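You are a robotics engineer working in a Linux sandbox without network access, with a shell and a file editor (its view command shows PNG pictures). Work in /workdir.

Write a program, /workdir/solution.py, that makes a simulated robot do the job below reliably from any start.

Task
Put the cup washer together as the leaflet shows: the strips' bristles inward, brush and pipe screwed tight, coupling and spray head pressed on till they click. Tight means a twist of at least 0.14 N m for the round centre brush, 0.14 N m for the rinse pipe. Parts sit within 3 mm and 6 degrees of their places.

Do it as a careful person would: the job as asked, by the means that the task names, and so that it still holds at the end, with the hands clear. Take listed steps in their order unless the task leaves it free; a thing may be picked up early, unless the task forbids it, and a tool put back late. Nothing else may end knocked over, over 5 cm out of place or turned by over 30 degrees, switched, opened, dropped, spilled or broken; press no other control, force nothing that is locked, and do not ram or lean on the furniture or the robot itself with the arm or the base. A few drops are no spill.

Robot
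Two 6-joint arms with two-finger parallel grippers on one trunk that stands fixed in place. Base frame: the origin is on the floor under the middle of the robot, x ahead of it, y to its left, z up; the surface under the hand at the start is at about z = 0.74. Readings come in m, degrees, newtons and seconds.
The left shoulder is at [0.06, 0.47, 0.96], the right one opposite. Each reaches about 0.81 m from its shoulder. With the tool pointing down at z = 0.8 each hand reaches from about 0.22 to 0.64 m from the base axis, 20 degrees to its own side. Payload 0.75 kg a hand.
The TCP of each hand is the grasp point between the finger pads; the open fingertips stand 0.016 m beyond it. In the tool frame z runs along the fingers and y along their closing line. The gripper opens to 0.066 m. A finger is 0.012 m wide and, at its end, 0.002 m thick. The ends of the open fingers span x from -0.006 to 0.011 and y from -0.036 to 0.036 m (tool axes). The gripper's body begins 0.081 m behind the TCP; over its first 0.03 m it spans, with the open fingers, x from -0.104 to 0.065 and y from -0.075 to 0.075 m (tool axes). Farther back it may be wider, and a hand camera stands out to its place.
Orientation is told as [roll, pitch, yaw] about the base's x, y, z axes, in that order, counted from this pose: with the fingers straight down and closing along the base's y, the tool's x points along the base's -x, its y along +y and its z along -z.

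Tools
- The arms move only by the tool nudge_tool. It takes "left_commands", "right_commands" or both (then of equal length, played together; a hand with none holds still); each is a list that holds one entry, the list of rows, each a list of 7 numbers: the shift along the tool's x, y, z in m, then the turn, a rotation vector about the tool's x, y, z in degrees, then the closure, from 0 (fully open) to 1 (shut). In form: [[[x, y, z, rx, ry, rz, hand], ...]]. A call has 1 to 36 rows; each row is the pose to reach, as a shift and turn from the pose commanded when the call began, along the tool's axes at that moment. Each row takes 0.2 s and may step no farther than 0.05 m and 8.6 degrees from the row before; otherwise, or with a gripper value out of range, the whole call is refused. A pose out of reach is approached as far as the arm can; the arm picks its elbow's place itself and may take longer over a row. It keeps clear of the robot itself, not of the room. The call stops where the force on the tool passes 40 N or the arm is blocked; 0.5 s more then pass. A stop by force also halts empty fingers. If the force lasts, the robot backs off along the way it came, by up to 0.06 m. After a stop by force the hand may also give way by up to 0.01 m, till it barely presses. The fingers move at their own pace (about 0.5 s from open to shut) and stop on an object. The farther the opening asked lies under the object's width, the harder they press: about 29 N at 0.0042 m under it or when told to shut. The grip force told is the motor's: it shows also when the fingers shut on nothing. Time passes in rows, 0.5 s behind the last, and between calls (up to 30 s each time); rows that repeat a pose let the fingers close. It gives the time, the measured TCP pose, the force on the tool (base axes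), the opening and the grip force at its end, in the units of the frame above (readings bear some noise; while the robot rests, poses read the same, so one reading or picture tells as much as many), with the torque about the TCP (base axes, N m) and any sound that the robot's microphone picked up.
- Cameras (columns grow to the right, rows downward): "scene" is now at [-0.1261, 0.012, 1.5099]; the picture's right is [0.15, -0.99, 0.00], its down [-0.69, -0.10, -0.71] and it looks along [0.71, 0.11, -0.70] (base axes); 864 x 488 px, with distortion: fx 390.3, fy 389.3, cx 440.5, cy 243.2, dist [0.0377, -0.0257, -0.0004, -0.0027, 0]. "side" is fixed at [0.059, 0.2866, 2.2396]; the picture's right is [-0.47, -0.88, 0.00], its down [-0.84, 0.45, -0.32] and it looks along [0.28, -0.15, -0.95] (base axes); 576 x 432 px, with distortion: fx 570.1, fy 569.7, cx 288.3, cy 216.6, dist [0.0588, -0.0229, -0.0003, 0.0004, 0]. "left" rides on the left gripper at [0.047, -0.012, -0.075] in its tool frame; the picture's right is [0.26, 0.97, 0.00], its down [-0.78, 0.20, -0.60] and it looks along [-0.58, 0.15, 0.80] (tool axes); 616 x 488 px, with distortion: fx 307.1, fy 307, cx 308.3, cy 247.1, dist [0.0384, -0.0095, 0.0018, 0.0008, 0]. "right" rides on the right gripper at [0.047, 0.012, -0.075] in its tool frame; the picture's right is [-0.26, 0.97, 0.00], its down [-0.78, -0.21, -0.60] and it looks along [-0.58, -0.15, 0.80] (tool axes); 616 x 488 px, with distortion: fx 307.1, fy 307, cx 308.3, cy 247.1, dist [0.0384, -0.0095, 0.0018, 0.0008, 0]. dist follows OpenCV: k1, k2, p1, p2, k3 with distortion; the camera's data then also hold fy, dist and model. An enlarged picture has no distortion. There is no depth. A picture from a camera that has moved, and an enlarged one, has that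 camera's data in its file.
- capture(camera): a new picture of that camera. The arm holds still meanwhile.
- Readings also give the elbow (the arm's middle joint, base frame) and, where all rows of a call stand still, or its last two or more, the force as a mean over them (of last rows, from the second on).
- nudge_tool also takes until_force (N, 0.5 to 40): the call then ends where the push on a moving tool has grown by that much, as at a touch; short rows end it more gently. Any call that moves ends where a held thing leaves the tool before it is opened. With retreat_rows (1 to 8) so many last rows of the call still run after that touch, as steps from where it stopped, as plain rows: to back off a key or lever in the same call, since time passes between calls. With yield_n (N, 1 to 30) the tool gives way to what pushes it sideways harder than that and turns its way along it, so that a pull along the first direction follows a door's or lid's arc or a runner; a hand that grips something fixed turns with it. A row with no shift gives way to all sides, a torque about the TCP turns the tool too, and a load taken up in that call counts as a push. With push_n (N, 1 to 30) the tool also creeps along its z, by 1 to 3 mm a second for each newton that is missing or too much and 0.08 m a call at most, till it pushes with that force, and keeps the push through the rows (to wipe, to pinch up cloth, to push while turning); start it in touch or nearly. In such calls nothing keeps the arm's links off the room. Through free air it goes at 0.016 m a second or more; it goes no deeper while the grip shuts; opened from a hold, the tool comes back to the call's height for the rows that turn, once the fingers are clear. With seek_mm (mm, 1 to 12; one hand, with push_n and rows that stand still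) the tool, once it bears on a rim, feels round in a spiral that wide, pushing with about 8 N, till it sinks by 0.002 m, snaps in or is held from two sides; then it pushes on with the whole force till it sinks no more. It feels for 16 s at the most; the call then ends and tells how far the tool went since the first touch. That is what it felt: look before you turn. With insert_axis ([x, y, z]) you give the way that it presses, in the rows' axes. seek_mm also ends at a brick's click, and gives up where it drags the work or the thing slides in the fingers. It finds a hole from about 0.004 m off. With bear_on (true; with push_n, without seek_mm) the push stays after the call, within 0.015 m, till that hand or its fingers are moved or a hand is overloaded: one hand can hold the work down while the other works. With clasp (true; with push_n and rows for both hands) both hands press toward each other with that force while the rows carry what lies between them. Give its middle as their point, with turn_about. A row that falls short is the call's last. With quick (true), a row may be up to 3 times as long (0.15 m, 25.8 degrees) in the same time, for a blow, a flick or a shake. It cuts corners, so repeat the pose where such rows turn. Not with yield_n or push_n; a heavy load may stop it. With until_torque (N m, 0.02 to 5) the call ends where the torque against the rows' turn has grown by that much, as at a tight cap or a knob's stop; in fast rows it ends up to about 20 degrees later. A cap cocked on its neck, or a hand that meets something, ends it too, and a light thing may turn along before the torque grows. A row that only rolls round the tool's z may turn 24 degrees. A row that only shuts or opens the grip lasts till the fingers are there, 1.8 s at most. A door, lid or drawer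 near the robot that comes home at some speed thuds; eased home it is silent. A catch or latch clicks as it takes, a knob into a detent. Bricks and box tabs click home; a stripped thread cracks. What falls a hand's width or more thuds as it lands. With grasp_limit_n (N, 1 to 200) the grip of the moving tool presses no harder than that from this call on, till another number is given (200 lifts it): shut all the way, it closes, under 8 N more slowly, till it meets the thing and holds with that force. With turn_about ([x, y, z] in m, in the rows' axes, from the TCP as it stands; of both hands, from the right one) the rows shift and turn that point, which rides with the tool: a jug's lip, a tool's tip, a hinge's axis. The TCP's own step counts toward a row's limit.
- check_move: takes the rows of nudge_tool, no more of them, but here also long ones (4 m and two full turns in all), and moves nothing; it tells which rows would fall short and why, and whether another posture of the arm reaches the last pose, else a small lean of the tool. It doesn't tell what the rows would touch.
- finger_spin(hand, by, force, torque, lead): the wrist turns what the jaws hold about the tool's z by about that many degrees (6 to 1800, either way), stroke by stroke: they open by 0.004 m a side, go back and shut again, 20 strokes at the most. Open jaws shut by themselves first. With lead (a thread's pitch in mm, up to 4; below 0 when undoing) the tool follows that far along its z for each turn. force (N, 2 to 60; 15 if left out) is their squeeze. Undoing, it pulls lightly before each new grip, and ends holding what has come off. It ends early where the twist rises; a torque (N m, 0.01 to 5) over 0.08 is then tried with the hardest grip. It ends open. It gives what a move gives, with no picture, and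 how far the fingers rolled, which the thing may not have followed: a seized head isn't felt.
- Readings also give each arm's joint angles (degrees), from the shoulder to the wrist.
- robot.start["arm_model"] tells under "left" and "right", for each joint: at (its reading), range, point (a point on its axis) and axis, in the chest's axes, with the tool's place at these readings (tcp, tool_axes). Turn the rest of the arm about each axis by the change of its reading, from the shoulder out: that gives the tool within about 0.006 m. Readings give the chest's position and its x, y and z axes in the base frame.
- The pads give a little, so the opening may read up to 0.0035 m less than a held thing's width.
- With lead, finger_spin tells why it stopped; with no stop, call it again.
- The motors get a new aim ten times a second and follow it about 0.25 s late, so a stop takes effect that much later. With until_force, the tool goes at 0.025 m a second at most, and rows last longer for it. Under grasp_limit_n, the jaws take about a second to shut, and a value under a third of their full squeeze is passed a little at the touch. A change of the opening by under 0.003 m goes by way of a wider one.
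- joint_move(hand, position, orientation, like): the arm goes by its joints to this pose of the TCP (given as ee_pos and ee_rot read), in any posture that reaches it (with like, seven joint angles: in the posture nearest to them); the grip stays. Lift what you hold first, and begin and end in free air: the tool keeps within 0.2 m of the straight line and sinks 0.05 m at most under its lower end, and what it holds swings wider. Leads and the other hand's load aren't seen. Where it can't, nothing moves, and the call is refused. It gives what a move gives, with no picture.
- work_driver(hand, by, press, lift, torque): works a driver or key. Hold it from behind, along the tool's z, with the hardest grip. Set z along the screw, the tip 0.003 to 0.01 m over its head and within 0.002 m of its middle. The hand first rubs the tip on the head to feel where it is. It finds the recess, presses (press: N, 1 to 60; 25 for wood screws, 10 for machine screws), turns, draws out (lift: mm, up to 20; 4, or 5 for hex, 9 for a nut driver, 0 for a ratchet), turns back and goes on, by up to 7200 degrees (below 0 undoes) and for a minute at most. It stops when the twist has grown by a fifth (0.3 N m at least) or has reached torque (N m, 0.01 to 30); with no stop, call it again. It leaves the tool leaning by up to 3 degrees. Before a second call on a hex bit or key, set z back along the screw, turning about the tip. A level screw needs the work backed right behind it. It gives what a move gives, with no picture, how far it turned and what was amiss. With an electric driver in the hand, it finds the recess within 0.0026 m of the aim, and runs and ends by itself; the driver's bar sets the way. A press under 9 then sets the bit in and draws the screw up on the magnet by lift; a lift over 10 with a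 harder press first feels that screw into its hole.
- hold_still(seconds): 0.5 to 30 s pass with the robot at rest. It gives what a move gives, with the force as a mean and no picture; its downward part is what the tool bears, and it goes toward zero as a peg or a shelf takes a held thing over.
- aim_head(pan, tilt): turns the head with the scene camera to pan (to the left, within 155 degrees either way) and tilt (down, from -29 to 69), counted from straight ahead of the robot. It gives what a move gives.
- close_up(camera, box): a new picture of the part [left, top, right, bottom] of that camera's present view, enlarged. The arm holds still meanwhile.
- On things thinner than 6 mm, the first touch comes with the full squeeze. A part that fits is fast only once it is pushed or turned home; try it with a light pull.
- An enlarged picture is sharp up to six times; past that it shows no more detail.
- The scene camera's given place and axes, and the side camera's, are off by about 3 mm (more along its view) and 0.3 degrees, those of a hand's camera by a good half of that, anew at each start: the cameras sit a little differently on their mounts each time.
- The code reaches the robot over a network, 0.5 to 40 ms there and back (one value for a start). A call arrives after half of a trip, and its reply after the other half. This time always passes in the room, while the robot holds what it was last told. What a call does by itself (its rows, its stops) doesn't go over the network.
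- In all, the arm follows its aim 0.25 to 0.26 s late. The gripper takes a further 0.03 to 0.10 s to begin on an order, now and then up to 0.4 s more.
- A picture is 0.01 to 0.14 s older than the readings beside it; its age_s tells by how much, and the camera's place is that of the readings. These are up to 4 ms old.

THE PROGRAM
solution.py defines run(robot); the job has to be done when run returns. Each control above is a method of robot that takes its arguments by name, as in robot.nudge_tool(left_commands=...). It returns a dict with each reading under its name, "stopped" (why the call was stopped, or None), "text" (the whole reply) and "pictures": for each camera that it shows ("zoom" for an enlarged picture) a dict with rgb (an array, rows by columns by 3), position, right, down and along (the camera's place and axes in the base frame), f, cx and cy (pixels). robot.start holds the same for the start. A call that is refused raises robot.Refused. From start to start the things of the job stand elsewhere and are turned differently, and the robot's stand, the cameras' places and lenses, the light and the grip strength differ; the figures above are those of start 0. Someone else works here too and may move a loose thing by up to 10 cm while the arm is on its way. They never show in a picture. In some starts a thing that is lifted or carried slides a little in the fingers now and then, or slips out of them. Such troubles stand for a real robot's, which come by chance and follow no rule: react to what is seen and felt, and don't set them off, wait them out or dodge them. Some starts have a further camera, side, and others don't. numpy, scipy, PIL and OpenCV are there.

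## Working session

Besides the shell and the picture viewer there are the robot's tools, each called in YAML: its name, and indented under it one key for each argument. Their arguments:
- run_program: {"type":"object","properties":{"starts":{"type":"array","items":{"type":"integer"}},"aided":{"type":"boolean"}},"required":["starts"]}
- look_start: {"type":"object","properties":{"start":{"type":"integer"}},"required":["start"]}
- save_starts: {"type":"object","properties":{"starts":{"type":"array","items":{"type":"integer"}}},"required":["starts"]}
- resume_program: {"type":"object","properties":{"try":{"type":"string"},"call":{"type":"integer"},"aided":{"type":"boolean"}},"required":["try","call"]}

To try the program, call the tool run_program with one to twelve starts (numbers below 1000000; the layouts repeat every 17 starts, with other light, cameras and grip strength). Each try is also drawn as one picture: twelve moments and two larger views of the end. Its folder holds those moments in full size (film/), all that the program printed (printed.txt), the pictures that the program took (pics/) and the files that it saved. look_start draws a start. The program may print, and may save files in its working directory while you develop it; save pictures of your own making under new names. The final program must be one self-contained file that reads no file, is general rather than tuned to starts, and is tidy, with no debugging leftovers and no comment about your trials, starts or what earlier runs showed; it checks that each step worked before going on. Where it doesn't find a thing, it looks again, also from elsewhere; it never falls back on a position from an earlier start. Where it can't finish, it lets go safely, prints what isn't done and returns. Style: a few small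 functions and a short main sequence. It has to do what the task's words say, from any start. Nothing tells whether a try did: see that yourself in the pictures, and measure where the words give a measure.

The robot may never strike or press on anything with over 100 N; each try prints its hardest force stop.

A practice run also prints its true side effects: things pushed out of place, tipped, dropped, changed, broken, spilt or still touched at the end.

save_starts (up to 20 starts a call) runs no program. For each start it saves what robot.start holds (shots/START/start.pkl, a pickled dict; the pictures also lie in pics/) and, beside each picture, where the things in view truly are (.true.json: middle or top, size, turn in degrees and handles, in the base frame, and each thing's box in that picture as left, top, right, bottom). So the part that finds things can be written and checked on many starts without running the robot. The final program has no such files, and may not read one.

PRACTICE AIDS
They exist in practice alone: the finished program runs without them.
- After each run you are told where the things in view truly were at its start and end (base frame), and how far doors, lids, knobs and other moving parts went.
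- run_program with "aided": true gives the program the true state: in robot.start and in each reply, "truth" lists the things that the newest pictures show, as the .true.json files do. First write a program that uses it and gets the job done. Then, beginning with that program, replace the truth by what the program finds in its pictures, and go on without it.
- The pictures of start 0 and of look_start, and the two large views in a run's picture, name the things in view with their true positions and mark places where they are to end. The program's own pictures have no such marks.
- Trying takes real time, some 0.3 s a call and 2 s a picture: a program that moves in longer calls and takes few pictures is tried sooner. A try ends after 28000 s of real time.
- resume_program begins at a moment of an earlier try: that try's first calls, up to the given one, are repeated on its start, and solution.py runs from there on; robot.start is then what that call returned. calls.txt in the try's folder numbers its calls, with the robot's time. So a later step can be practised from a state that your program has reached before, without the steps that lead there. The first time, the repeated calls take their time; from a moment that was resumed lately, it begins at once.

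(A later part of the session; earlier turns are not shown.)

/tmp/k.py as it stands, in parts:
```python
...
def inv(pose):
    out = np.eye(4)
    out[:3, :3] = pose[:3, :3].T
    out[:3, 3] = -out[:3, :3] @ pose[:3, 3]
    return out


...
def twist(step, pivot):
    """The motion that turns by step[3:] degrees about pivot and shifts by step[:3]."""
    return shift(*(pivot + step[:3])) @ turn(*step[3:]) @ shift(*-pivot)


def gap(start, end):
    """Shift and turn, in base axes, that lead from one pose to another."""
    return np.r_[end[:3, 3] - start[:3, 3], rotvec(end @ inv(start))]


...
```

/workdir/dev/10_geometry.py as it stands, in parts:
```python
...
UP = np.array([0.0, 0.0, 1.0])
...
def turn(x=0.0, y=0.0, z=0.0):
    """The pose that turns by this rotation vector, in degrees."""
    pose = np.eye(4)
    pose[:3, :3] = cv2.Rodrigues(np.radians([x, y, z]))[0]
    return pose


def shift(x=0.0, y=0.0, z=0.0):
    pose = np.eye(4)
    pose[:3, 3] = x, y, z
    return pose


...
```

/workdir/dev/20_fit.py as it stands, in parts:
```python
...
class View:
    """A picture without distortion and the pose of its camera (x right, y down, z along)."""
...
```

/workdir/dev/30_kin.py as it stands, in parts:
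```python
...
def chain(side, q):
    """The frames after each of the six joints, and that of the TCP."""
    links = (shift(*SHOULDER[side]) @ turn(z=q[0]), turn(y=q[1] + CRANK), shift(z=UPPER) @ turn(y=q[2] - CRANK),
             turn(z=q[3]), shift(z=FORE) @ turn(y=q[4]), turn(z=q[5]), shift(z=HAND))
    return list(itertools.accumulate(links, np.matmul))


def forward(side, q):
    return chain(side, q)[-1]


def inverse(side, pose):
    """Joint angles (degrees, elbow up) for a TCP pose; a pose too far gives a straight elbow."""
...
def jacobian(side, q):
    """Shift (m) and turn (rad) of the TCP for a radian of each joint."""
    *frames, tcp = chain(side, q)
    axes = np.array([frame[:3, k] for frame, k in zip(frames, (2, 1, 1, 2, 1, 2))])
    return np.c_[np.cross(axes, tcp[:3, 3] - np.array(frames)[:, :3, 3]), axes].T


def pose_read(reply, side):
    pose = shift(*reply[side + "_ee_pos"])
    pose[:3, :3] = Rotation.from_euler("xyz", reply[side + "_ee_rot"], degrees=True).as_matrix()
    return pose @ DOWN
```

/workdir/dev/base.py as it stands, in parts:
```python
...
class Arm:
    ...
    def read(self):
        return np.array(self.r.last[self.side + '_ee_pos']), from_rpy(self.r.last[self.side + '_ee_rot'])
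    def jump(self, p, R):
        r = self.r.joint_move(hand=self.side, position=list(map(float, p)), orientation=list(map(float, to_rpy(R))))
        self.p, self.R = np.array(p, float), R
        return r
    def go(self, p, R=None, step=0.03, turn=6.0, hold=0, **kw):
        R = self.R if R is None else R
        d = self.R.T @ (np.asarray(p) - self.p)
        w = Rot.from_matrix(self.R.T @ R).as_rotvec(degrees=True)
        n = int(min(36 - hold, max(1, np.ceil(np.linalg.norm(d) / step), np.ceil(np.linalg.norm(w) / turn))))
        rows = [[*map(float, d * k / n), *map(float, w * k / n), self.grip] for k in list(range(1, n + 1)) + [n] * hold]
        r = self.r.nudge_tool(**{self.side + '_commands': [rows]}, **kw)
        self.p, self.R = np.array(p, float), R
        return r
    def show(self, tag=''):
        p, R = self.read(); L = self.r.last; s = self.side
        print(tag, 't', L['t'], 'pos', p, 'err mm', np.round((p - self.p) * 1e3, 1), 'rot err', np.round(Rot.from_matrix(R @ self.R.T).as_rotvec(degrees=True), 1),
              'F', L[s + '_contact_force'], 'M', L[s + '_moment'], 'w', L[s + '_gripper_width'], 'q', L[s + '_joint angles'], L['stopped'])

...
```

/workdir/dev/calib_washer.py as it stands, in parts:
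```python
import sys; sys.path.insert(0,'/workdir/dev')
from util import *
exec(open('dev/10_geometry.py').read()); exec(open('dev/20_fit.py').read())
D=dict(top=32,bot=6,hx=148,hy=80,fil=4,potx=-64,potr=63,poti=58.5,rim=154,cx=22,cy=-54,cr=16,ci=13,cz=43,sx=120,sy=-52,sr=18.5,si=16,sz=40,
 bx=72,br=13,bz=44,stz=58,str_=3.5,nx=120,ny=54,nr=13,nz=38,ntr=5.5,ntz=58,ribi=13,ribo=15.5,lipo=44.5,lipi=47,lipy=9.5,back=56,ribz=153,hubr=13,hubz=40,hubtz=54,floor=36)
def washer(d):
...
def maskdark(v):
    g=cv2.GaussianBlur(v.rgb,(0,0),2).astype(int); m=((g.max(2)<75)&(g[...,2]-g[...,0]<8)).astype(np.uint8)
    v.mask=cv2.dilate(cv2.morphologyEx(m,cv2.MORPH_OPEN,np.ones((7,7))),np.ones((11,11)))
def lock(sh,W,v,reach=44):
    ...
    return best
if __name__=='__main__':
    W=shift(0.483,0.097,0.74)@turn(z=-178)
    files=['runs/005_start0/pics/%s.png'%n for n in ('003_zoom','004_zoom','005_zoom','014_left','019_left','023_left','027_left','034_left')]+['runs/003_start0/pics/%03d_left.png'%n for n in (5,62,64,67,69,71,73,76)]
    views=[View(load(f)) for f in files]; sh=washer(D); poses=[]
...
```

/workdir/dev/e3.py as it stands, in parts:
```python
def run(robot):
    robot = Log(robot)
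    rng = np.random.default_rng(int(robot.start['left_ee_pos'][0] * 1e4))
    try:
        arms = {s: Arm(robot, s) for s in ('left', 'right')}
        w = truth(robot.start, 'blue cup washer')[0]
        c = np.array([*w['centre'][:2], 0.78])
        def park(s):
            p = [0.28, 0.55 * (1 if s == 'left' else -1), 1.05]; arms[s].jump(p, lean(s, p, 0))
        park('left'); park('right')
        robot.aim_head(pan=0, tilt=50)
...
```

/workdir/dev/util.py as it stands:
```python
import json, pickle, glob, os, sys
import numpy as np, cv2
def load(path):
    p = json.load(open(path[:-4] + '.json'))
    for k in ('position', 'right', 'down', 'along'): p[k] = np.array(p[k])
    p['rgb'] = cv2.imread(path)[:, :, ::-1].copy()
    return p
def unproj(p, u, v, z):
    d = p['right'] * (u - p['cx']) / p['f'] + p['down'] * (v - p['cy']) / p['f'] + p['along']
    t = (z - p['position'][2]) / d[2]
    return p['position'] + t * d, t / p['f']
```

run_program:
  starts: [1,2,3,5]
  aided: true

```text
start 1: the program ran to its end; ended at 75 s after 65 calls; force stops 0; side effects: none; picture: runs/006_start1/film.png
truly, at the start (base frame, m): blue cup washer middle [0.44, -0.056, 0.817], turned -84.0 degrees; brush strip middle [0.614, 0.339, 0.826], turned -80.0 degrees; brush strip middle [0.624, 0.288, 0.826], turned -80.0 degrees; brush strip middle [0.633, 0.237, 0.826], turned -80.0 degrees; brush strip middle [0.643, 0.186, 0.826], turned -80.0 degrees; grey pot ring middle [0.474, 0.212, 0.757], turned 122.0 degrees; drain sieve middle [0.309, -0.129, 0.754], turned -173.0 degrees; orange tablet cage middle [0.324, 0.194, 0.759], turned 43.0 degrees; white valve sleeve middle [0.282, -0.215, 0.753], turned -107.0 degrees; green cup rest middle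 [0.333, -0.328, 0.749], turned 82.0 degrees; round centre brush middle [0.513, -0.31, 0.831], turned 105.0 degrees; brass hose coupling middle [0.301, 0.049, 0.768], turned 174.0 degrees; rinse pipe middle [0.536, -0.397, 0.818], turned 105.0 degrees; yellow spray head middle [0.575, -0.174, 0.751], turned -175.0 degrees; peg holder middle [0.524, -0.35, 0.755], turned -75.0 degrees; mustard dip middle [0.365, -0.54, 0.751], turned -93.0 degrees
truly, at the end (base frame, m): blue cup washer middle [0.44, -0.056, 0.817], turned -84.0 degrees; brush strip middle [0.614, 0.339, 0.826], turned -80.0 degrees; brush strip middle [0.624, 0.288, 0.826], turned -80.0 degrees; brush strip middle [0.633, 0.237, 0.826], turned -80.0 degrees; brush strip middle [0.643, 0.186, 0.826], turned -80.0 degrees; grey pot ring middle [0.474, 0.212, 0.757], turned 122.0 degrees; drain sieve middle [0.309, -0.129, 0.754], turned -173.0 degrees; orange tablet cage middle [0.324, 0.194, 0.759], turned 43.0 degrees; white valve sleeve middle [0.282, -0.215, 0.753], turned -107.0 degrees; green cup rest middle [0.333, -0.328, 0.749], turned 82.0 degrees; round centre brush middle [0.513, -0.31, 0.831], turned 105.0 degrees; brass hose coupling middle [0.301, 0.049, 0.768], turned 174.0 degrees; rinse pipe middle [0.536, -0.397, 0.818], turned 105.0 degrees; yellow spray head middle [0.575, -0.174, 0.751], turned -175.0 degrees; mustard dip middle [0.365, -0.54, 0.751], turned -93.0 degrees; herb dip middle [0.365, -0.635, 0.751], turned -89.0 degrees

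start 2: the program ran to its end; ended at 77 s after 65 calls; force stops 0; side effects: none; picture: runs/006_start2/film.png
truly, at the start (base frame, m): blue cup washer middle [0.527, 0.018, 0.817], turned 88.0 degrees; brush strip middle [0.475, 0.398, 0.826], turned -93.0 degrees; brush strip middle [0.473, 0.346, 0.826], turned -93.0 degrees; brush strip middle [0.47, 0.294, 0.826], turned -93.0 degrees; brush strip middle [0.468, 0.242, 0.826], turned -93.0 degrees; grey pot ring middle [0.345, 0.284, 0.757], turned -1.0 degrees; drain sieve middle [0.377, -0.178, 0.754], turned 44.0 degrees; orange tablet cage middle [0.283, 0.064, 0.759], turned 110.0 degrees; white valve sleeve middle [0.607, -0.405, 0.753], turned -6.0 degrees; green cup rest middle [0.393, -0.286, 0.749], turned -112.0 degrees; round centre brush middle [0.627, -0.23, 0.831], turned 110.0 degrees; brass hose coupling middle [0.395, 0.161, 0.768], turned -101.0 degrees; rinse pipe middle [0.658, -0.314, 0.818], turned 110.0 degrees; yellow spray head middle [0.402, -0.036, 0.751], turned 142.0 degrees; brush strip holder middle [0.477, 0.32, 0.757], turned -93.0 degrees
truly, at the end (base frame, m): blue cup washer middle [0.527, 0.018, 0.817], turned 88.0 degrees; brush strip middle [0.475, 0.398, 0.826], turned -93.0 degrees; brush strip middle [0.473, 0.346, 0.826], turned -93.0 degrees; brush strip middle [0.47, 0.294, 0.826], turned -93.0 degrees; brush strip middle [0.468, 0.242, 0.826], turned -93.0 degrees; grey pot ring middle [0.345, 0.284, 0.757], turned -1.0 degrees; drain sieve middle [0.377, -0.178, 0.754], turned 44.0 degrees; orange tablet cage middle [0.283, 0.064, 0.759], turned 110.0 degrees; white valve sleeve middle [0.607, -0.405, 0.753], turned -6.0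 degrees; green cup rest middle [0.393, -0.286, 0.749], turned -112.0 degrees; round centre brush middle [0.627, -0.23, 0.831], turned 110.0 degrees; brass hose coupling middle [0.395, 0.161, 0.768], turned -101.0 degrees; rinse pipe middle [0.658, -0.314, 0.818], turned 110.0 degrees; yellow spray head middle [0.402, -0.036, 0.751], turned 142.0 degrees; herb dip middle [0.365, -0.585, 0.751], turned -89.0 degrees; mustard dip middle [0.365, -0.49, 0.751], turned -93.0 degrees

start 3: the program ran to its end; ended at 75 s after 65 calls; force stops 0; side effects: none; picture: runs/006_start3/film.png
truly, at the start (base frame, m): blue cup washer middle [0.523, -0.005, 0.817], turned -88.0 degrees; brush strip middle [0.609, 0.393, 0.826], turned -113.0 degrees; brush strip middle [0.588, 0.345, 0.826], turned -113.0 degrees; brush strip middle [0.568, 0.297, 0.826], turned -113.0 degrees; brush strip middle [0.547, 0.249, 0.826], turned -113.0 degrees; grey pot ring middle [0.381, 0.302, 0.757], turned 6.0 degrees; drain sieve middle [0.375, 0.004, 0.754], turned -60.0 degrees; orange tablet cage middle [0.357, -0.159, 0.759], turned 8.0 degrees; white valve sleeve middle [0.317, 0.167, 0.753], turned 150.0 degrees; green cup rest middle [0.277, -0.328, 0.749], turned -23.0 degrees; round centre brush middle [0.451, -0.273, 0.831], turned 86.0 degrees; brass hose coupling middle [0.344, 0.11, 0.768], turned 57.0 degrees; rinse pipe middle [0.444, -0.363, 0.818], turned 86.0 degrees; yellow spray head middle [0.278, -0.124, 0.751], turned 94.0 degrees; peg holder middle [0.448, -0.315, 0.755], turned -94.0 degrees; steel collar middle [0.59, 0.69, 0.761], turned 90.0 degrees
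truly, at the end (base frame, m): blue cup washer middle [0.523, -0.005, 0.817], turned -88.0 degrees; brush strip middle [0.609, 0.393, 0.826], turned -113.0 degrees; brush strip middle [0.588, 0.345, 0.826], turned -113.0 degrees; brush strip middle [0.568, 0.297, 0.826], turned -113.0 degrees; brush strip middle [0.547, 0.249, 0.826], turned -113.0 degrees; grey pot ring middle [0.381, 0.302, 0.757], turned 6.0 degrees; drain sieve middle [0.375, 0.004, 0.754], turned -60.0 degrees; orange tablet cage middle [0.357, -0.159, 0.759], turned 8.0 degrees; white valve sleeve middle [0.317, 0.167, 0.753], turned 150.0 degrees; green cup rest middle [0.277, -0.328, 0.749], turned -23.0 degrees; round centre brush middle [0.451, -0.273, 0.831], turned 86.0 degrees; brass hose coupling middle [0.344, 0.11, 0.768], turned 57.0 degrees; rinse pipe middle [0.444, -0.363, 0.818], turned 86.0 degrees; yellow spray head middle [0.278, -0.124, 0.751], turned 94.0 degrees; herb dip middle [0.365, -0.585, 0.751], turned -89.0 degrees; mustard dip middle [0.365, -0.49, 0.751], turned -93.0 degrees

start 5: the program ran to its end; ended at 82 s after 65 calls; force stops 0; side effects: none; picture: runs/006_start5/film.png
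truly, at the start (base frame, m): blue cup washer middle [0.499, 0.039, 0.817], turned -86.0 degrees; brush strip middle [0.618, 0.436, 0.826], turned -99.0 degrees; brush strip middle [0.61, 0.384, 0.826], turned -99.0 degrees; brush strip middle [0.602, 0.333, 0.826], turned -99.0 degrees; brush strip middle [0.594, 0.282, 0.826], turned -99.0 degrees; grey pot ring middle [0.433, 0.404, 0.757], turned -67.0 degrees; drain sieve middle [0.336, -0.028, 0.754], turned 131.0 degrees; orange tablet cage middle [0.701, 0.16, 0.759], turned -83.0 degrees; white valve sleeve middle [0.643, -0.101, 0.753], turned -48.0 degrees; green cup rest middle [0.408, -0.211, 0.749], turned 160.0 degrees; round centre brush middle [0.663, -0.223, 0.831], turned 71.0 degrees; brass hose coupling middle [0.359, 0.028, 0.768], turned 47.0 degrees; rinse pipe middle [0.633, -0.307, 0.818], turned 71.0 degrees; yellow spray head middle [0.374, 0.094, 0.751], turned -157.0 degrees; steel collar middle [0.64, 0.74, 0.761], turned 90.0 degrees; white bearing ring middle [0.64, 0.795, 0.767], turned 90.0 degrees
truly, at the end (base frame, m): blue cup washer middle [0.499, 0.039, 0.817], turned -86.0 degrees; brush strip middle [0.618, 0.436, 0.826], turned -99.0 degrees; brush strip middle [0.61, 0.384, 0.826], turned -99.0 degrees; brush strip middle [0.602, 0.333, 0.826], turned -99.0 degrees; brush strip middle [0.594, 0.282, 0.826], turned -99.0 degrees; grey pot ring middle [0.433, 0.404, 0.757], turned -67.0 degrees; drain sieve middle [0.336, -0.028, 0.754], turned 131.0 degrees; orange tablet cage middle [0.701, 0.16, 0.759], turned -83.0 degrees; white valve sleeve middle [0.643, -0.101, 0.753], turned -48.0 degrees; green cup rest middle [0.408, -0.211, 0.749], turned 160.0 degrees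; round centre brush middle [0.663, -0.223, 0.831], turned 71.0 degrees; brass hose coupling middle [0.359, 0.028, 0.768], turned 47.0 degrees; rinse pipe middle [0.633, -0.307, 0.818], turned 71.0 degrees; yellow spray head middle [0.374, 0.094, 0.751], turned -157.0 degrees; herb dip middle [0.415, -0.535, 0.751], turned -89.0 degrees; mustard dip middle [0.415, -0.44, 0.751], turned -93.0 degrees
```

```bash
ls /workdir/runs
```

```text
001_start0
003_start0
004_start0
005_start0
006_start1
006_start2
006_start3
006_start5
```

```bash
cd /workdir; cat > dev/ident.py <<'EOF'
import sys; sys.path.insert(0,'/workdir/dev')
from util import *
np.set_printoptions(precision=3,suppress=True,linewidth=200)
exec(open('dev/10_geometry.py').read()); exec(open('dev/30_kin.py').read())
def replay(run):
    L=pickle.load(open(run+'/log.pkl','rb')); cmd={}; prev={}; out=[]
    for name,kw,r in L:
        if 'left_ee_pos' not in r: continue
        for s in ('left','right'):
            q=inverse(s,pose_read(r,s))
            if name=='joint_move' and kw['hand']==s: cmd[s]=pose_read({s+'_ee_pos':kw['position'],s+'_ee_rot':kw['orientation']},s)
            if name=='nudge_tool' and s+'_commands' in kw and s in cmd:
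                rows=kw[s+'_commands'][0]; row=rows[-1]; base=cmd[s]; cmd[s]=base@shift(*row[:3])@turn(*row[3:6])
                if r['stopped']: del cmd[s]
                else: out.append(dict(s=s,qc=inverse(s,cmd[s]),q=q,dq=q-prev[s],w=np.r_[r[s+'_contact_force'],r[s+'_moment']],n=len(rows),t=r['t']))
            prev[s]=q
    return out
def feats(s,q):
    fr=chain(s,q); axes=np.array([f[:3,k] for f,k in zip(fr,(2,1,1,2,1,2))])
    vs=np.array([fr[1][:3,2],fr[2][:3,2],fr[6][:3,2],fr[6][:3,0]])
    return axes@np.cross(UP,vs).T
if __name__=='__main__':
  for run in sorted(glob.glob('runs/006*')):
    d=replay(run)
    for s in ('left','right'):
        e=[x for x in d if x['s']==s and x['n']<=5 and abs(x['dq']).max()<8 and abs(x['dq']).max()>1]
        line=''
        for j in range(6):
            g=[x for x in e if abs(x['dq'][j])>0.3]
            cols={0:[],1:[0,1,2],2:[1,2],3:[2],4:[2],5:[3]}[j]
            A=np.array([[np.sign(x['dq'][j]),*feats(s,x['q'])[j][cols]] for x in g]); b=np.array([(x['qc']-x['q'])[j] for x in g])
            c=np.linalg.lstsq(A,b,rcond=None)[0]; line+=f' |{c.round(2)} {np.std(b-A@c):.2f}'
        print(run[-6:],s[0],line)
  d=[x for run in sorted(glob.glob('runs/006*')) for x in replay(run)]
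  e=[x for x in d if x['n']<=5 and 1<abs(x['dq']).max()<8]
  for j in range(6):
    g=[x for x in e if abs(x['dq'][j])>0.3]; F=np.array([feats(x['s'],x['q'])[j] for x in g]); sg=np.array([np.sign(x['dq'][j]) for x in g])
    cols={0:[],1:[0,1,2,3],2:[1,2,3],3:[2,3],4:[2,3],5:[3]}[j]
    b=np.array([(x['qc']-x['q'])[j] for x in g]); A=np.c_[sg,F[:,cols],np.ones(len(g))]; c=np.linalg.lstsq(A,b,rcond=None)[0]
    sag=A[:,1:]@c[1:]; A2=np.c_[A,sg*abs(sag)]; c2=np.linalg.lstsq(A2,b,rcond=None)[0]
    tau=np.array([(jacobian(x['s'],x['q']).T@x['w'])[j] for x in g]); k=np.linalg.lstsq(np.c_[sg],tau,rcond=None)[0]
    print(j,c,round(np.std(b-A@c),3),'| load-dep',c2,round(np.std(b-A2@c2),3),'| tau fric',k,np.std(tau-sg*k).round(3))
  d=replay('runs/003_start0')[-14:]+replay('runs/005_start0')[-9:]
  for x in d: print((x['qc']-x['q']).round(2),(jacobian(x['s'],x['q']).T@x['w']).round(2))
EOF
python3 dev/ident.py
```

```text
start1 l  |[0.11] 0.21 |[ 0.55 -1.05 -0.55 -0.08] 0.28 |[ 0.42 -0.15 -0.8 ] 0.07 |[ 0.88 19.9 ] 0.31 |[ 0.17 -0.57] 0.17 |[0.2  0.74] 0.51
start1 r  |[0.2] 0.09 |[ 0.37  0.04 -0.8  -0.17] 0.23 |[ 0.48 -0.74  0.23] 0.39 |[-0.34 -8.32] 0.09 |[-0.08 -0.67] 0.20 |[ 0.29 -0.08] 0.18
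start2 l  |[0.22] 0.14 |[ 0.63 -1.01 -0.55 -0.1 ] 0.20 |[ 0.37 -0.55 -0.26] 0.19 |[-0.21 -5.34] 0.10 |[ 0.01 -0.09] 0.19 |[ 0.27 -0.17] 0.22
start2 r  |[0.13] 0.06 |[ 0.63  0.85 -2.04  1.53] 0.13 |[ 0.46 -0.34 -0.46] 0.24 |[ 0.53 12.66] 0.34 |[ 0.03 -0.6 ] 0.28 |[0.15 0.23] 0.38
start3 l  |[0.19] 0.22 |[ 0.83 -2.02  0.31 -1.26] 0.24 |[ 0.41 -0.55 -0.13] 0.43 |[ 0.55 10.16] 0.26 |[ 0.17 -0.3 ] 0.25 |[0.38 0.84] 0.26
start3 r  |[0.23] 0.10 |[ 0.48 -1.12 -0.27 -0.82] 0.09 |[ 0.39 -0.67  0.12] 0.21 |[-0.26 -8.89] 0.11 |[ 0.03 -0.06] 0.11 |[0.12 0.92] 0.29
start5 l  |[0.25] 0.17 |[ 0.6  -0.77 -0.75  0.11] 0.15 |[ 0.51 -0.27 -0.87] 0.23 |[ 0.63 13.7 ] 0.28 |[-0.15 -0.54] 0.09 |[0.33 0.26] 0.33
start5 r  |[0.28] 0.07 |[ 0.65 -3.12 -0.04  0.81] 0.02 |[ 0.46 -0.31 -0.62] 0.22 |[ -0.45 -12.05] 0.21 |[ 0.06 -0.55] 0.29 |[ 0.31 -0.17] 0.22
0 [ 0.201 -0.008] 0.179 | load-dep [ 0.201 -0.008  0.002] 0.179 | tau fric [-0.02] 0.259
1 [ 0.561 -0.833  0.514  0.028  0.027 -1.129] 0.254 | load-dep [-0.074 -0.784 -0.539 -0.053 -0.008 -0.15   0.698] 0.198 | tau fric [-0.19] 0.363
2 [ 0.415 -2.027 -0.387 -0.     1.505] 0.287 | load-dep [ 0.253 -2.149 -0.396 -0.002  1.635  0.28 ] 0.286 | tau fric [-0.662] 0.383
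3 [ 0.146  1.477 -0.07   0.051] 0.294 | load-dep [ 0.004  3.315 -0.198  0.142  3.051] 0.28 | tau fric [-0.006] 0.107
4 [ 0.064 -0.1    0.032 -0.14 ] 0.244 | load-dep [-0.241 -0.106  0.039 -0.126  1.659] 0.242 | tau fric [-0.042] 0.476
5 [ 0.246  0.389 -0.09 ] 0.356 | load-dep [ 0.296  0.389 -0.089 -0.46 ] 0.354 | tau fric [-0.026] 0.03
[ 0.29 -0.35 -1.18 -0.15 -0.28 -0.25] [-0.04  0.43  1.3   0.    0.84  0.03]
[-0.23 -0.44 -1.18 -0.12  0.02 -0.28] [-0.16  0.56  1.17 -0.04  0.66  0.  ]
[-0.13 -0.41 -1.18 -0.15  0.08 -0.07] [-0.02 -0.05  0.92 -0.03  0.69  0.01]
[-0.13 -0.65 -0.66 -0.24 -0.3  -0.01] [0.36 0.64 1.31 0.08 0.73 0.03]
[-0.73 -0.72 -0.65 -0.38 -0.45 -0.13] [1.15 0.13 1.71 0.23 1.14 0.05]
[-1.46 -0.37 -1.28 -0.55 -0.39 -0.15] [ 1.98 -0.21  2.05  0.38  1.46  0.05]
[-2.19 -0.45 -1.01 -0.78 -0.5   0.04] [ 3.39 -0.05  2.34  0.64  1.63 -0.03]
[-2.9  -0.31 -1.13 -0.72 -0.42 -0.11] [ 4.13 -0.78  1.88  0.76  1.56 -0.09]
[-3.36 -0.42 -0.77 -0.75 -0.49  0.03] [ 4.46 -1.37  1.33  0.84  1.42 -0.11]
[-3.73 -0.19 -1.09 -0.89 -0.13  0.14] [ 4.61 -2.06  0.67  0.9   1.16 -0.12]
[-3.97 -0.2  -0.81 -0.95 -0.42  0.11] [ 5.6  -1.97  0.47  1.14  1.05 -0.14]
[-4.21 -0.09 -1.   -1.06 -0.17  0.12] [ 4.9  -2.15  0.76  0.89  1.34 -0.15]
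[-4.49  0.06 -1.25 -1.16 -0.09  0.17] [ 5.98 -1.76  0.93  1.13  1.41 -0.18]
[ 0.16 -2.31  0.19 -0.33 -0.03  0.19] [-0.26  0.14 -0.85 -0.11 -0.81  0.03]
[ 0.41 -0.64  0.06  0.16 -1.06  0.13] [-0.4  -4.1  -0.95 -0.23  1.07 -0.23]
[ 0.44 -1.4  -1.29 -0.1   0.36  0.12] [-1.51  4.6   3.17 -0.16  0.51 -0.13]
[ 0.27 -2.14 -2.23 -0.69  0.25 -0.37] [-0.56  8.46  5.74  0.53  1.05  0.1 ]
[ 0.22 -2.63 -2.21 -0.78 -0.17 -0.18] [ 0.08 10.25  7.07  0.85  1.51  0.04]
[ 0.19 -2.81 -2.65 -0.72  0.24 -0.28] [-0.49  9.67  6.28  0.59  1.05  0.  ]
[ 0.21 -2.93 -2.35 -0.8  -0.   -0.24] [-0.48  9.91  6.35  0.63  1.04  0.06]
[ 0.21 -2.77 -2.21 -0.79 -0.15 -0.14] [-0.6  10.27  6.96  0.63  1.55  0.04]
[ 0.18 -2.2  -2.56 -0.72  0.02 -0.28] [-0.28  8.99  5.86  0.58  1.19  0.03]
[ 0.22 -2.46 -2.13 -0.87 -0.11 -0.17] [-0.13 10.36  7.11  0.75  1.96  0.  ]
```

```bash
cd /workdir; cat > dev/errmodel.py <<'EOF'
import sys; sys.path.insert(0,'/workdir/dev')
from calib_washer import *
import calib_washer as cw
from ident import feats, chain, inverse, pose_read, forward, jacobian
D.update(dict(top=32.3,fil=3.5,potx=-68,potr=64.3,poti=60.2,cx=26,cy=-54,cr=16,ci=13,cz=46,sx=118.5,sy=-52,sr=19,si=16,sz=40.5,bx=73,br=13,bz=44,stz=59,nx=120,ny=54.5,nz=38.5,ntr=6,ntz=57.5,ribi=13.9,ribo=16.2,lipo=46,lipi=48,ribz=152,hubr=11,hubz=39.5,hubtz=55))
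sh=washer(D); out=[]
for run in sorted(glob.glob('runs/006*')):
    L=pickle.load(open(run+'/log.pkl','rb')); t=[t for t in L[0][2]['truth'] if 'washer' in t['name']][0]
    W=shift(*t['centre'][:2],0.74)@turn(z=t['yaw']); files={s:sorted(glob.glob(run+f'/pics/*_{s}.png'))[1:] for s in('left','right')}; last=None; prevq={}; dq={}
    for name,kw,r in L:
        if 'left_ee_pos' in r:
            last=r
            for s in('left','right'):
                q=inverse(s,pose_read(r,s)); d=q-prevq.get(s,q); dq[s]=np.where(abs(d)>0.3,np.sign(d),dq.get(s,np.zeros(6))); prevq[s]=q
        if name=='capture' and kw['camera']!='scene':
            s=kw['camera']; f=files[s].pop(0); v=View(load(f)); maskdark(v); v.mask[:12]=v.mask[-12:]=v.mask[:,:14]=v.mask[:,-14:]=1
            p,sc=lock(sh,W,v); T=pose_read(last,s); true=W@inv(p)@T
            out.append(dict(run=run,s=s,q=prevq[s],dq=dq[s],T=T,true=true,sc=sc,f=f,p=p))
pickle.dump(out,open('dev/err.pkl','wb'))
EOF
time python3 dev/errmodel.py; cat > /tmp/a.py <<'EOF'
import sys; sys.path.insert(0,'/workdir/dev')
from ident import *
np.set_printoptions(precision=1)
for x in pickle.load(open('dev/err.pkl','rb'))[:36]:
    print(x['run'][-1],x['s'][0],round(x['sc'],2),'q',x['q'].round(0),'dq',(inverse(x['s'],x['true'])-x['q']).round(2),'gap',gap(x['T'],x['true'])*[1e3,1e3,1e3,1,1,1])
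EOF
python3 /tmp/a.py
```

```text
1 l 0.8 q [-46. -21. 133.  -0.  29.  91.] dq [-0.1 -0.4  0.   0.2 -0.1  1.7] gap [-0.4 -0.2  2.6  0.5 -1.2 -1.5]
1 l 0.81 q [-59.  13.  93.   0.  52.  -3.] dq [-0.5 -0.2  0.1  1.3 -0.4  0.5] gap [-0.4 -1.2  2.   0.3 -1.5 -1.3]
1 l 0.82 q [-58.  15.  95.   3.  55.  -6.] dq [-0.5 -0.4  0.3  1.4 -0.4  0.4] gap [-0.3 -0.3  2.   0.3 -1.4 -1.4]
1 l 0.73 q [-51.  31.  66.  -0.  74.  13.] dq [-0.5 -0.2  0.3  1.4 -0.7  0.1] gap [ 0.7 -1.3  0.8  0.4 -1.5 -0.8]
1 l 0.84 q [-26.  33.  65.   0.  63. 111.] dq [-0.5  0.1  0.1  1.3 -0.7  0.4] gap [ 1.3 -2.  -0.5  1.  -1.1 -1.1]
1 l 0.85 q [-25.  34.  61.   3.  67. 115.] dq [-0.5  0.1 -0.1  1.3 -0.6  0.5] gap [ 1.9 -2.   0.4  1.1 -1.1 -1.2]
1 l 0.81 q [-29.   4. 104.   0.  31. 120.] dq [-0.3  0.2  0.1  0.5 -0.7  1.1] gap [ 0.7 -2.5 -0.7  0.8 -0.9 -1.3]
1 l 0.78 q [-41.  -2. 111.   0.  47.  74.] dq [-0.1  0.1  0.2  0.5 -1.   1.4] gap [ 2.3 -0.8 -0.5  0.3 -1.2 -1.5]
1 l 0.78 q [-42.  -3. 109.   3.  51.  71.] dq [-0.1  0.   0.1  0.6 -0.9  1.2] gap [ 2.4 -0.8  0.2  0.4 -1.2 -1.4]
1 r 0.85 q [ 45.  16.  86.   0.  75. -70.] dq [ 1.1 -1.6  1.9 -1.2 -2.8  1.2] gap [-2.7  3.9  2.6  1.  -2.5  0.2]
1 r 0.82 q [ 33. -21. 135.  -0.  33. -98.] dq [ 1.1 -2.4  1.6 -2.  -1.6  1.6] gap [-4.6  0.2  6.3  0.6 -2.5  0.6]
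1 r 0.82 q [  31.  -20.  138.   -2.   36. -102.] dq [ 1.1 -2.7  2.2 -1.7 -2.2  1.4] gap [-5.  -0.1  4.6  0.8 -2.8  0.7]
1 r 0.85 q [ 35.  40.  45.   0.  91. -82.] dq [ 0.8 -2.   3.1 -1.4 -3.3  0.7] gap [-0.4  3.   3.6  0.2 -2.6  0. ]
1 r 0.86 q [ 27.  18.  79.  -0.  70. -84.] dq [ 0.7 -2.1  2.6 -1.4 -3.   0.8] gap [-2.4  0.3  5.3  0.1 -2.8  0.1]
1 r 0.89 q [ 29.  16.  78.   3.  66. -86.] dq [ 0.6 -1.9  2.2 -1.3 -2.7  0.6] gap [-1.6 -0.   5.8  0.2 -2.6  0. ]
1 r 0.88 q [  37.   10.   99.    0.   39. -102.] dq [ 1.1 -1.6  1.8 -2.4 -2.5  1.8] gap [-3.7  2.5  7.   0.5 -2.6  0.3]
1 r 0.79 q [ 51.  -2. 101.  -0.  77.  22.] dq [ 1.7 -1.   0.6 -1.  -1.6  1.1] gap [-4.2  5.9  3.7  1.  -2.   0.7]
1 r 0.76 q [50. -4. 99. -3. 74. 25.] dq [ 1.6 -0.6  0.  -1.2 -1.1  1. ] gap [-3.3  6.9  4.7  0.7 -1.9  0.8]
2 l 0.84 q [-42.  10.  85.   0.  83.  20.] dq [ 1.  -0.8  0.7 -3.5 -0.7 -0. ] gap [-3.9 -2.6  2.6 -3.2  1.7  1.4]
2 l 0.81 q [-43.  -8. 110.   0.  75.  24.] dq [ 1.5 -1.   0.8 -3.8 -0.8  0.8] gap [-4.2 -2.1  1.4 -3.3  1.8  1.6]
2 l 0.76 q [-42. -10. 113.  -3.  78.  27.] dq [ 1.5 -1.   0.9 -3.8 -0.8  0.8] gap [-4.4 -2.6  1.4 -3.4  1.7  1.6]
2 l 0.87 q [-56.  16.  80.  -0.  80. -23.] dq [ 0.9 -0.9  1.1 -3.5 -1.3 -0.1] gap [-4.2 -2.3  1.4 -2.8  2.3  1.5]
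2 l 0.85 q [-47. -19. 133.  -0.  32.  26.] dq [ 1.4 -1.1  0.5 -4.4 -0.2  1.2] gap [-0.9  1.6  4.2 -2.9  1.8  2.2]
2 l 0.85 q [-46. -21. 136.   3.  29.  29.] dq [ 1.5 -1.2  0.5 -4.8 -0.3  1.8] gap [-1.   2.3  3.8 -3.   1.7  2.1]
2 l 0.88 q [-66.  23.  77.   0.  50. -98.] dq [ 0.3 -0.3  0.6 -2.  -1.3 -1.6] gap [-1.4 -2.2  1.2 -2.   2.2  2.1]
2 l 0.83 q [ -54.   24.   84.    0.   36. -110.] dq [ 0.4 -0.6  1.  -1.5 -1.3 -2. ] gap [ 0.4  1.3  1.9 -2.3  1.6  2.5]
2 l 0.83 q [ -55.   24.   87.    3.   39. -107.] dq [ 0.4 -0.6  1.  -2.  -1.3 -1.7] gap [-0.6  0.8  1.3 -2.3  1.7  2.6]
2 r 0.84 q [  34.    2.  110.   -0.   35. -111.] dq [-1.5 -1.1  0.6  2.9  0.4 -6.4] gap [-0.2 -7.6  4.6 -0.6 -0.7  2.8]
2 r 0.75 q [  23.   26.   71.   -0.   63. -116.] dq [-0.9 -1.2  1.1  1.1 -0.1 -3.6] gap [-1.8 -6.4  4.8 -0.  -0.3  2.4]
2 r 0.77 q [  21.   28.   73.   -3.   66. -119.] dq [-1.1 -0.2 -0.6  1.4  0.9 -4.6] gap [ 1.3 -6.   4.7  0.2  0.4  3. ]
2 r 0.75 q [ 41. -22. 134.   1.  30. -46.] dq [-1.8 -1.8  1.1  3.1  0.5 -6.6] gap [-2.1 -8.4  2.6 -0.6 -1.1  2.3]
2 r 0.8 q [  36.    1.  117.    0.   26. -127.] dq [-1.6 -1.2  0.7  4.2  0.4 -7.5] gap [-0.3 -7.5  4.2 -0.4 -0.6  2.6]
2 r 0.81 q [  34.    2.  114.    3.   30. -130.] dq [-1.5 -1.1  0.6  3.4  0.5 -6.7] gap [-0.1 -7.1  4.1 -0.4 -0.6  2.6]
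2 r 0.81 q [ 32.   9.  98.  -0.  48. -64.] dq [-1.3 -1.2  0.7  1.7  0.2 -5.2] gap [-0.6 -7.5  4.7 -0.3 -0.5  2.9]
2 r 0.77 q [ 33.  26.  66.  -0.  82. -56.] dq [-1.1 -1.   0.8  1.3 -0.1 -4.3] gap [ 0.2 -6.3  4.7  0.9  0.1  3.1]
2 r 0.81 q [ 31.  26.  67.  -3.  80. -59.] dq [-0.8 -0.9  0.5  0.8  0.2 -3.7] gap [-0.6 -5.4  5.   0.3  0.1  2.8]
real	1m10.934s
user	1m10.260s
sys	0m4.392s
```

```bash
cd /workdir; cat > /tmp/a.py <<'EOF'
import sys; sys.path.insert(0,'/workdir/dev')
from ident import *
from scipy.optimize import least_squares
def replay2(run,mode):
    L=pickle.load(open(run+'/log.pkl','rb')); cmd={}; prev={}; out=[]; pm={}
    for name,kw,r in L:
        if 'left_ee_pos' not in r: continue
        for s in ('left','right'):
            M=pose_read(r,s); q=inverse(s,M)
            if name=='joint_move' and kw['hand']==s: cmd[s]=pose_read({s+'_ee_pos':kw['position'],s+'_ee_rot':kw['orientation']},s)
            if name=='nudge_tool' and s+'_commands' in kw and s in cmd:
                rows=kw[s+'_commands'][0]; row=rows[-1]; base=cmd[s]; A=(pm[s] if mode&1 else base)[:3,:3]; B=(pm[s] if mode&2 else base)[:3,:3]
                cmd[s]=twist(np.r_[A@row[:3],B@row[3:6]],base[:3,3])@base
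                if r['stopped']: del cmd[s]
                else: out.append(dict(s=s,qc=inverse(s,cmd[s]),q=q,dq=q-prev[s],w=np.r_[r[s+'_contact_force'],r[s+'_moment']],n=len(rows),t=r['t']))
            prev[s]=q; pm[s]=M
    return out
for mode in range(4):
  d=[x for run in sorted(glob.glob('runs/006*')) for x in replay2(run,mode)]
  e=[x for x in d if 1<abs(x['dq']).max()]; print('mode',mode)
  for j in range(6):
    g=[x for x in e if abs(x['dq'][j])>0.3]; F=np.array([feats(x['s'],x['q'])[j] for x in g]); sg=np.array([np.sign(x['dq'][j]) for x in g])
    cols={0:[],1:[0,1,2],2:[1,2],3:[2],4:[2],5:[3]}[j]
    b=np.array([(x['qc']-x['q'])[j] for x in g]); A=np.c_[sg,F[:,cols]]; c=np.linalg.lstsq(A,b,rcond=None)[0]
    print('  ',j,c,round(np.std(b-A@c),3),end=';')
  print()
E=[x for x in pickle.load(open('dev/err.pkl','rb')) if x['sc']>0.65]
runs=sorted({x['run'] for x in E}); keys=sorted({(x['run'],x['s']) for x in E})
def res(p,use,raw=False):
    g=p[:18]; w=p[18:18+4*len(runs)].reshape(-1,4); a=p[18+4*len(runs):].reshape(-1,12); out=[]
    for x in E:
        k=keys.index((x['run'],x['s'])); F=feats(x['s'],x['q']); tau=np.array([0,F[1]@[1,.8,.3,0],F[2]@[0,1,.4,0],F[3,2],F[4,2],F[5,3]])
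        q=x['q']+a[k,:6]+use[0]*g[:6]*tau+use[1]*g[6:12]*x['dq']+use[2]*g[12:18]*np.tanh(tau*20)
        cam=shift(0.047,0,-0.075); T=forward(x['s'],q)@cam@shift(*a[k,6:9]*1e-3)@turn(*a[k,9:])
        ww=w[runs.index(x['run'])]; true=twist(np.r_[ww[:3]*1e-3,0,0,ww[3]],np.array([.5,0,.74]))@x['true']@cam
        out.append(gap(T,true)*[1e3,1e3,1e3,1,1,1])
    out=np.array(out)
    if raw: return out
    return np.r_[(out/[.7,.7,.7,.2,.2,.2]).ravel(),g/2,(w/[.4,.4,.4,.3]).ravel(),(a/[1,1,1,3,3,3,1.7,1.7,1.7,.2,.2,.2]).ravel()]
for use in ((0,0,0),(1,0,0),(1,1,1)):
    r=least_squares(res,np.zeros(18+4*len(runs)+12*len(keys)),args=(use,),loss='soft_l1',max_nfev=8)
    print(use,res(r.x,use,1).std(0),r.x[:18].round(2))
print(r.x[18+4*len(runs):].reshape(-1,12).round(1))
EOF
time python3 /tmp/a.py
```

```text
mode 0
   0 [0.198] 0.191;   1 [ 0.586 -0.782 -0.622 -0.045] 0.254;   2 [ 0.42  -0.538 -0.323] 0.328;   3 [0.067 0.027] 0.298;   4 [ 0.042 -0.276] 0.27;   5 [0.278 0.243] 0.363;
mode 1
   0 [0.213] 0.215;   1 [ 0.558 -0.632 -0.934 -0.198] 0.433;   2 [ 0.327 -0.413 -0.312] 0.845;   3 [0.042 0.07 ] 0.32;   4 [0.056 0.313] 0.805;   5 [0.272 0.109] 0.385;
mode 2
   0 [0.189] 0.682;   1 [ 0.726 -0.619 -0.747  0.176] 0.922;   2 [ 0.568 -0.864 -0.686] 1.582;   3 [0.203 2.447] 2.193;   4 [0.051 1.629] 1.784;   5 [ 0.66  -2.546] 1.924;
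mode 3
   0 [0.203] 0.672;   1 [ 0.615 -0.052 -1.115  0.398] 0.693;   2 [ 0.419 -0.791 -0.626] 1.155;   3 [0.159 1.63 ] 2.165;   4 [0.083 1.888] 1.643;   5 [ 0.683 -2.424] 1.905;
(0, 0, 0) [0.906 1.214 1.08  0.293 0.274 0.23 ] [0. 0. 0. 0. 0. 0. 0. 0. 0. 0. 0. 0. 0. 0. 0. 0. 0. 0.]
(1, 0, 0) [0.811 0.956 0.919 0.204 0.201 0.201] [ 0.    0.23  0.4   0.13  0.08 -0.05  0.    0.   -0.    0.    0.   -0.   -0.   -0.    0.    0.    0.   -0.  ]
(1, 1, 1) [0.797 0.909 0.921 0.24  0.295 0.216] [ 0.    0.33  0.14 -0.    0.2  -0.2   0.01  0.02  0.04  0.02  0.   -0.02 -0.   -0.94  0.35  0.05 -0.16  0.1 ]
[[-0.5  0.4 -0.6  1.5 -0.3 -0.4 -0.4 -0.5  0.2 -0.  -0.   0.1]
 [ 0.6 -0.6  0.4 -0.9 -2.1 -0.   0.4  1.3 -0.3  0.6  0.5 -0.3]
 [ 0.9  0.   0.  -3.3 -0.6  0.2  1.3  1.5  0.1  0.7 -0.1 -0.2]
 [-0.8 -0.5  0.2  0.8  0.4 -2.5  0.6 -0.3 -0.5  0.2 -0.4 -1.2]
 [ 0.4  0.2  0.1 -0.7  0.1  0.9  0.3 -0.5  0.4 -0.  -0.1  0.3]
 [-1.5  0.2 -0.   2.4  1.3 -3.   0.6 -1.1 -0.2 -1.  -1.5 -1. ]
 [-0.8  0.2 -0.5  2.2  1.2  1.2  0.3 -0.4 -0.3  0.   0.1  0.4]
 [-0.2 -0.7  0.7  1.6 -1.5  1.8  0.4 -0.3  0.3 -0.1 -0.1  0.9]]
real	1m28.936s
user	1m30.832s
sys	0m0.117s
```

```bash
cd /workdir
cat > /tmp/a.py <<'EOF'
import sys; sys.path.insert(0,'/workdir/dev')
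from ident import *
np.set_printoptions(precision=2)
d=replay('runs/003_start0')
for x in d[:1]+d[17:49:1]+d[49:56]: print((x['qc']-x['q']),x['dq'],x['n'])
d=replay('runs/006_start1')
for x in d[:14]: print((x['qc']-x['q']),x['dq'].round(0),x['n'],x['q'].round(0))
EOF
python3 /tmp/a.py
```

```text
[-0.23 -0.16 -1.37  0.15  0.09 -0.45] [-43.66  30.35 -22.32  -0.25  -7.8  -39.51] 11
[ 0.22 -0.99 -0.59  0.2  -0.22  0.09] [ 0.17  0.08 -0.14 -0.06  0.14  0.18] 1
[ 0.27 -1.24 -0.23  0.13 -0.25  0.16] [ 0.12 -0.03  0.06  0.07 -0.11  0.1 ] 1
[ 0.3  -1.57  0.13  0.11 -0.42  0.19] [0.15 0.05 0.07 0.02 0.03 0.14] 1
[ 0.23 -1.8   0.09  0.16 -0.37  0.11] [ 0.25 -0.06  0.46 -0.04 -0.19  0.26] 1
[ 0.05 -1.51 -0.32  0.16 -0.25 -0.07] [ 0.   -0.   -0.01  0.    0.02 -0.  ] 1
[-0.12 -1.24 -0.67  0.14 -0.31 -0.25] [ 0.    0.01 -0.08  0.01  0.2   0.  ] 1
[-0.32 -0.94 -0.67  0.17 -0.33 -0.44] [ 0.02 -0.02 -0.43 -0.03  0.17  0.02] 1
[-0.42 -0.71 -0.49  0.14 -0.37 -0.43] [-0.08  0.06 -0.61  0.03  0.19 -0.19] 1
[-0.35 -0.51 -0.6   0.09 -0.25 -0.35] [-0.24  0.09 -0.33  0.05  0.03 -0.25] 1
[-0.26 -0.25 -0.99 -0.04 -0.1  -0.23] [-0.26  0.03 -0.05  0.14  0.01 -0.29] 1
[-0.26 -0.51 -0.79 -0.11  0.03 -0.22] [-0.17  0.55 -0.65  0.06  0.02 -0.18] 1
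[-0.21 -0.38 -0.98 -0.1   0.09 -0.17] [-0.22  0.17 -0.26 -0.    0.09 -0.22] 1
[ 0.01 -0.74 -0.45 -0.1  -0.08  0.05] [-0.05  0.06 -0.08 -0.    0.01 -0.05] 1
[ 0.19 -1.1  -0.04 -0.11 -0.27  0.23] [-0.01  0.07  0.03  0.01  0.04 -0.01] 1
[ 0.32 -1.35 -0.   -0.06 -0.28  0.35] [ 0.04 -0.05  0.41 -0.05 -0.14  0.05] 1
[ 0.36 -1.56 -0.05 -0.07 -0.16  0.38] [ 0.14 -0.07  0.48  0.02 -0.27  0.14] 1
[ 0.36 -1.62 -0.34 -0.08  0.05  0.39] [-0.01 -0.02  0.01  0.01  0.15 -0.01] 1
[ 0.34 -1.67 -0.62 -0.11  0.1   0.36] [ 0.03 -0.03  0.01  0.02  0.3   0.03] 1
[ 0.32 -1.67 -0.81 -0.06  0.08  0.33] [ 0.02 -0.06 -0.1  -0.05  0.38  0.03] 1
[ 0.34 -1.72 -0.96 -0.08 -0.01  0.35] [-0.03 -0.02 -0.13  0.02  0.44 -0.02] 1
[ 0.36 -1.63 -0.67 -0.14 -0.31  0.39] [-0.02 -0.02 -0.01  0.06 -0.05 -0.03] 1
[ 0.34 -1.55 -0.39 -0.11 -0.25  0.36] [ 0.02 -0.01  0.01 -0.03 -0.42  0.02] 1
[ 0.31 -1.47 -0.15 -0.07 -0.15  0.34] [ 0.02 -0.01  0.04 -0.03 -0.45  0.02] 1
[ 0.33 -1.37 -0.21 -0.06 -0.05  0.35] [-0.01 -0.03  0.34 -0.01 -0.45 -0.01] 1
[ 0.31 -1.23 -0.41 -0.13  0.08  0.36] [ 0.01 -0.07  0.48  0.07 -0.48 -0.  ] 1
[ 0.32 -1.23 -0.32 -0.13  0.    0.36] [-0.01  0.08  0.18 -0.   -0.27 -0.01] 1
[ 0.27 -1.09 -0.42 -0.05  0.03  0.3 ] [ 0.05 -0.06  0.37 -0.08 -0.37  0.06] 1
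[ 0.31 -1.03 -0.48 -0.12  0.1   0.35] [-0.04  0.02  0.32  0.07 -0.42 -0.05] 1
[ 0.29 -1.1  -0.74 -0.14  0.15  0.34] [ 0.02 -0.01 -0.    0.02  0.29  0.02] 1
[ 0.27 -1.2  -1.02 -0.1   0.16  0.3 ] [ 0.02  0.01  0.   -0.04  0.34  0.03] 1
[ 0.28 -1.24 -1.03 -0.11  0.08  0.31] [-0.01 -0.03 -0.26  0.01  0.43 -0.01] 1
[ 0.26 -1.34 -0.9  -0.11  0.04  0.29] [ 0.02  0.02 -0.41  0.    0.38  0.02] 1
[-0.4  -0.45 -0.95  0.06 -0.23 -0.46] [-2.59  8.6  -1.08 -0.16 -7.94 -9.26] 3
[ 0.04 -0.49 -0.64 -0.08 -0.51 -0.13] [ 3.11  7.84 -5.73  0.14 -2.1  -0.34] 2
[ 0.07 -1.77 -1.54 -0.05  0.61 -0.14] [ -0.03  -3.78 -10.02  -0.03  14.86   0.01] 4
[ 0.25  0.15 -2.25 -0.11  0.7   0.44] [  7.43  10.25 -20.66   0.06   9.12   9.42] 3
[ 0.11 -2.02 -0.21 -0.13 -0.18  0.24] [  2.25  -5.19  13.57   0.02 -17.39  40.2 ] 7
[-0.31 -1.78 -0.1   0.   -0.02  0.04] [ -0.34 -18.56  29.14  -0.13  -1.08   0.19] 5
[ 0.34 -0.59 -0.7  -0.17 -0.2   0.66] [ 0.94  1.78 -3.93  0.17  1.74 59.39] 10
[-0.34 -0.24 -0.01  0.23 -0.45 -0.05] [-0.  0.  0.  0. -0. -0.] 3 [-46. -21. 133.  -0.  29.  91.]
[-0.14 -0.84 -1.13  0.68 -0.13 -0.95] [ 1. -1. -2. -3.  3.  4.] 4 [-44. -22. 131.  -4.  32.  95.]
[-0.59 -0.4  -0.25  1.06 -0.74 -1.48] [-3. -0.  5.  6. -5. -5.] 5 [-47. -23. 136.   2.  26.  90.]
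[-0.17 -0.3  -1.28 -0.2  -0.02 -0.36] [-12.  36. -43.  -2.  25. -93.] 14 [-59.  13.  93.   0.  52.  -3.]
[-0.05 -0.33  0.03 -0.11 -0.24  0.04] [ 1.  2.  2. -3.  3.  3.] 5 [-58.  15.  95.  -3.  55.  -1.]
[-0.14 -0.53  0.03  0.2  -0.49 -0.86] [ 0.  0. -0.  6.  0. -5.] 4 [-58.  15.  95.   3.  55.  -6.]
[-0.03 -0.27 -1.07  0.01 -0.34  0.13] [  7.  16. -29.  -3.  19.  19.] 7 [-51.  31.  66.  -0.  74.  13.]
[-0.28 -1.76 -0.68 -0.11 -0.46  0.06] [-1. -0. -3. -3. -3.  3.] 5 [-52.  31.  62.  -3.  71.  16.]
[-0.22 -0.46 -0.56  0.16 -0.11 -0.84] [ 3.  2. -0. -0. -0. -5.] 5 [-49.  33.  62.  -3.  71.  11.]
[-0.03 -0.74 -1.1  -0.28  0.05  0.47] [ 23.   0.   2.   3.  -8. 100.] 14 [-26.  33.  65.   0.  63. 111.]
[ 0.08 -0.69 -0.93 -0.08 -0.02  0.25] [ 1.  1. -3. -3.  3.  3.] 4 [-25.  34.  62.  -3.  66. 114.]
[ 0.08 -0.81 -0.71  0.09 -0.16 -0.07] [-0.  0. -0.  6.  0.  0.] 5 [-25.  34.  61.   3.  67. 115.]
[-0.24 -1.54 -0.5  -0.09  0.2   0.35] [ -4. -31.  43.  -3. -35.   6.] 7 [-29.   4. 104.   0.  31. 120.]
[ 0.3  -1.5  -0.13 -0.17  0.07 -0.08] [ 1. -2.  3. -3.  3. -3.] 5 [-28.   2. 107.  -3.  34. 118.]
```

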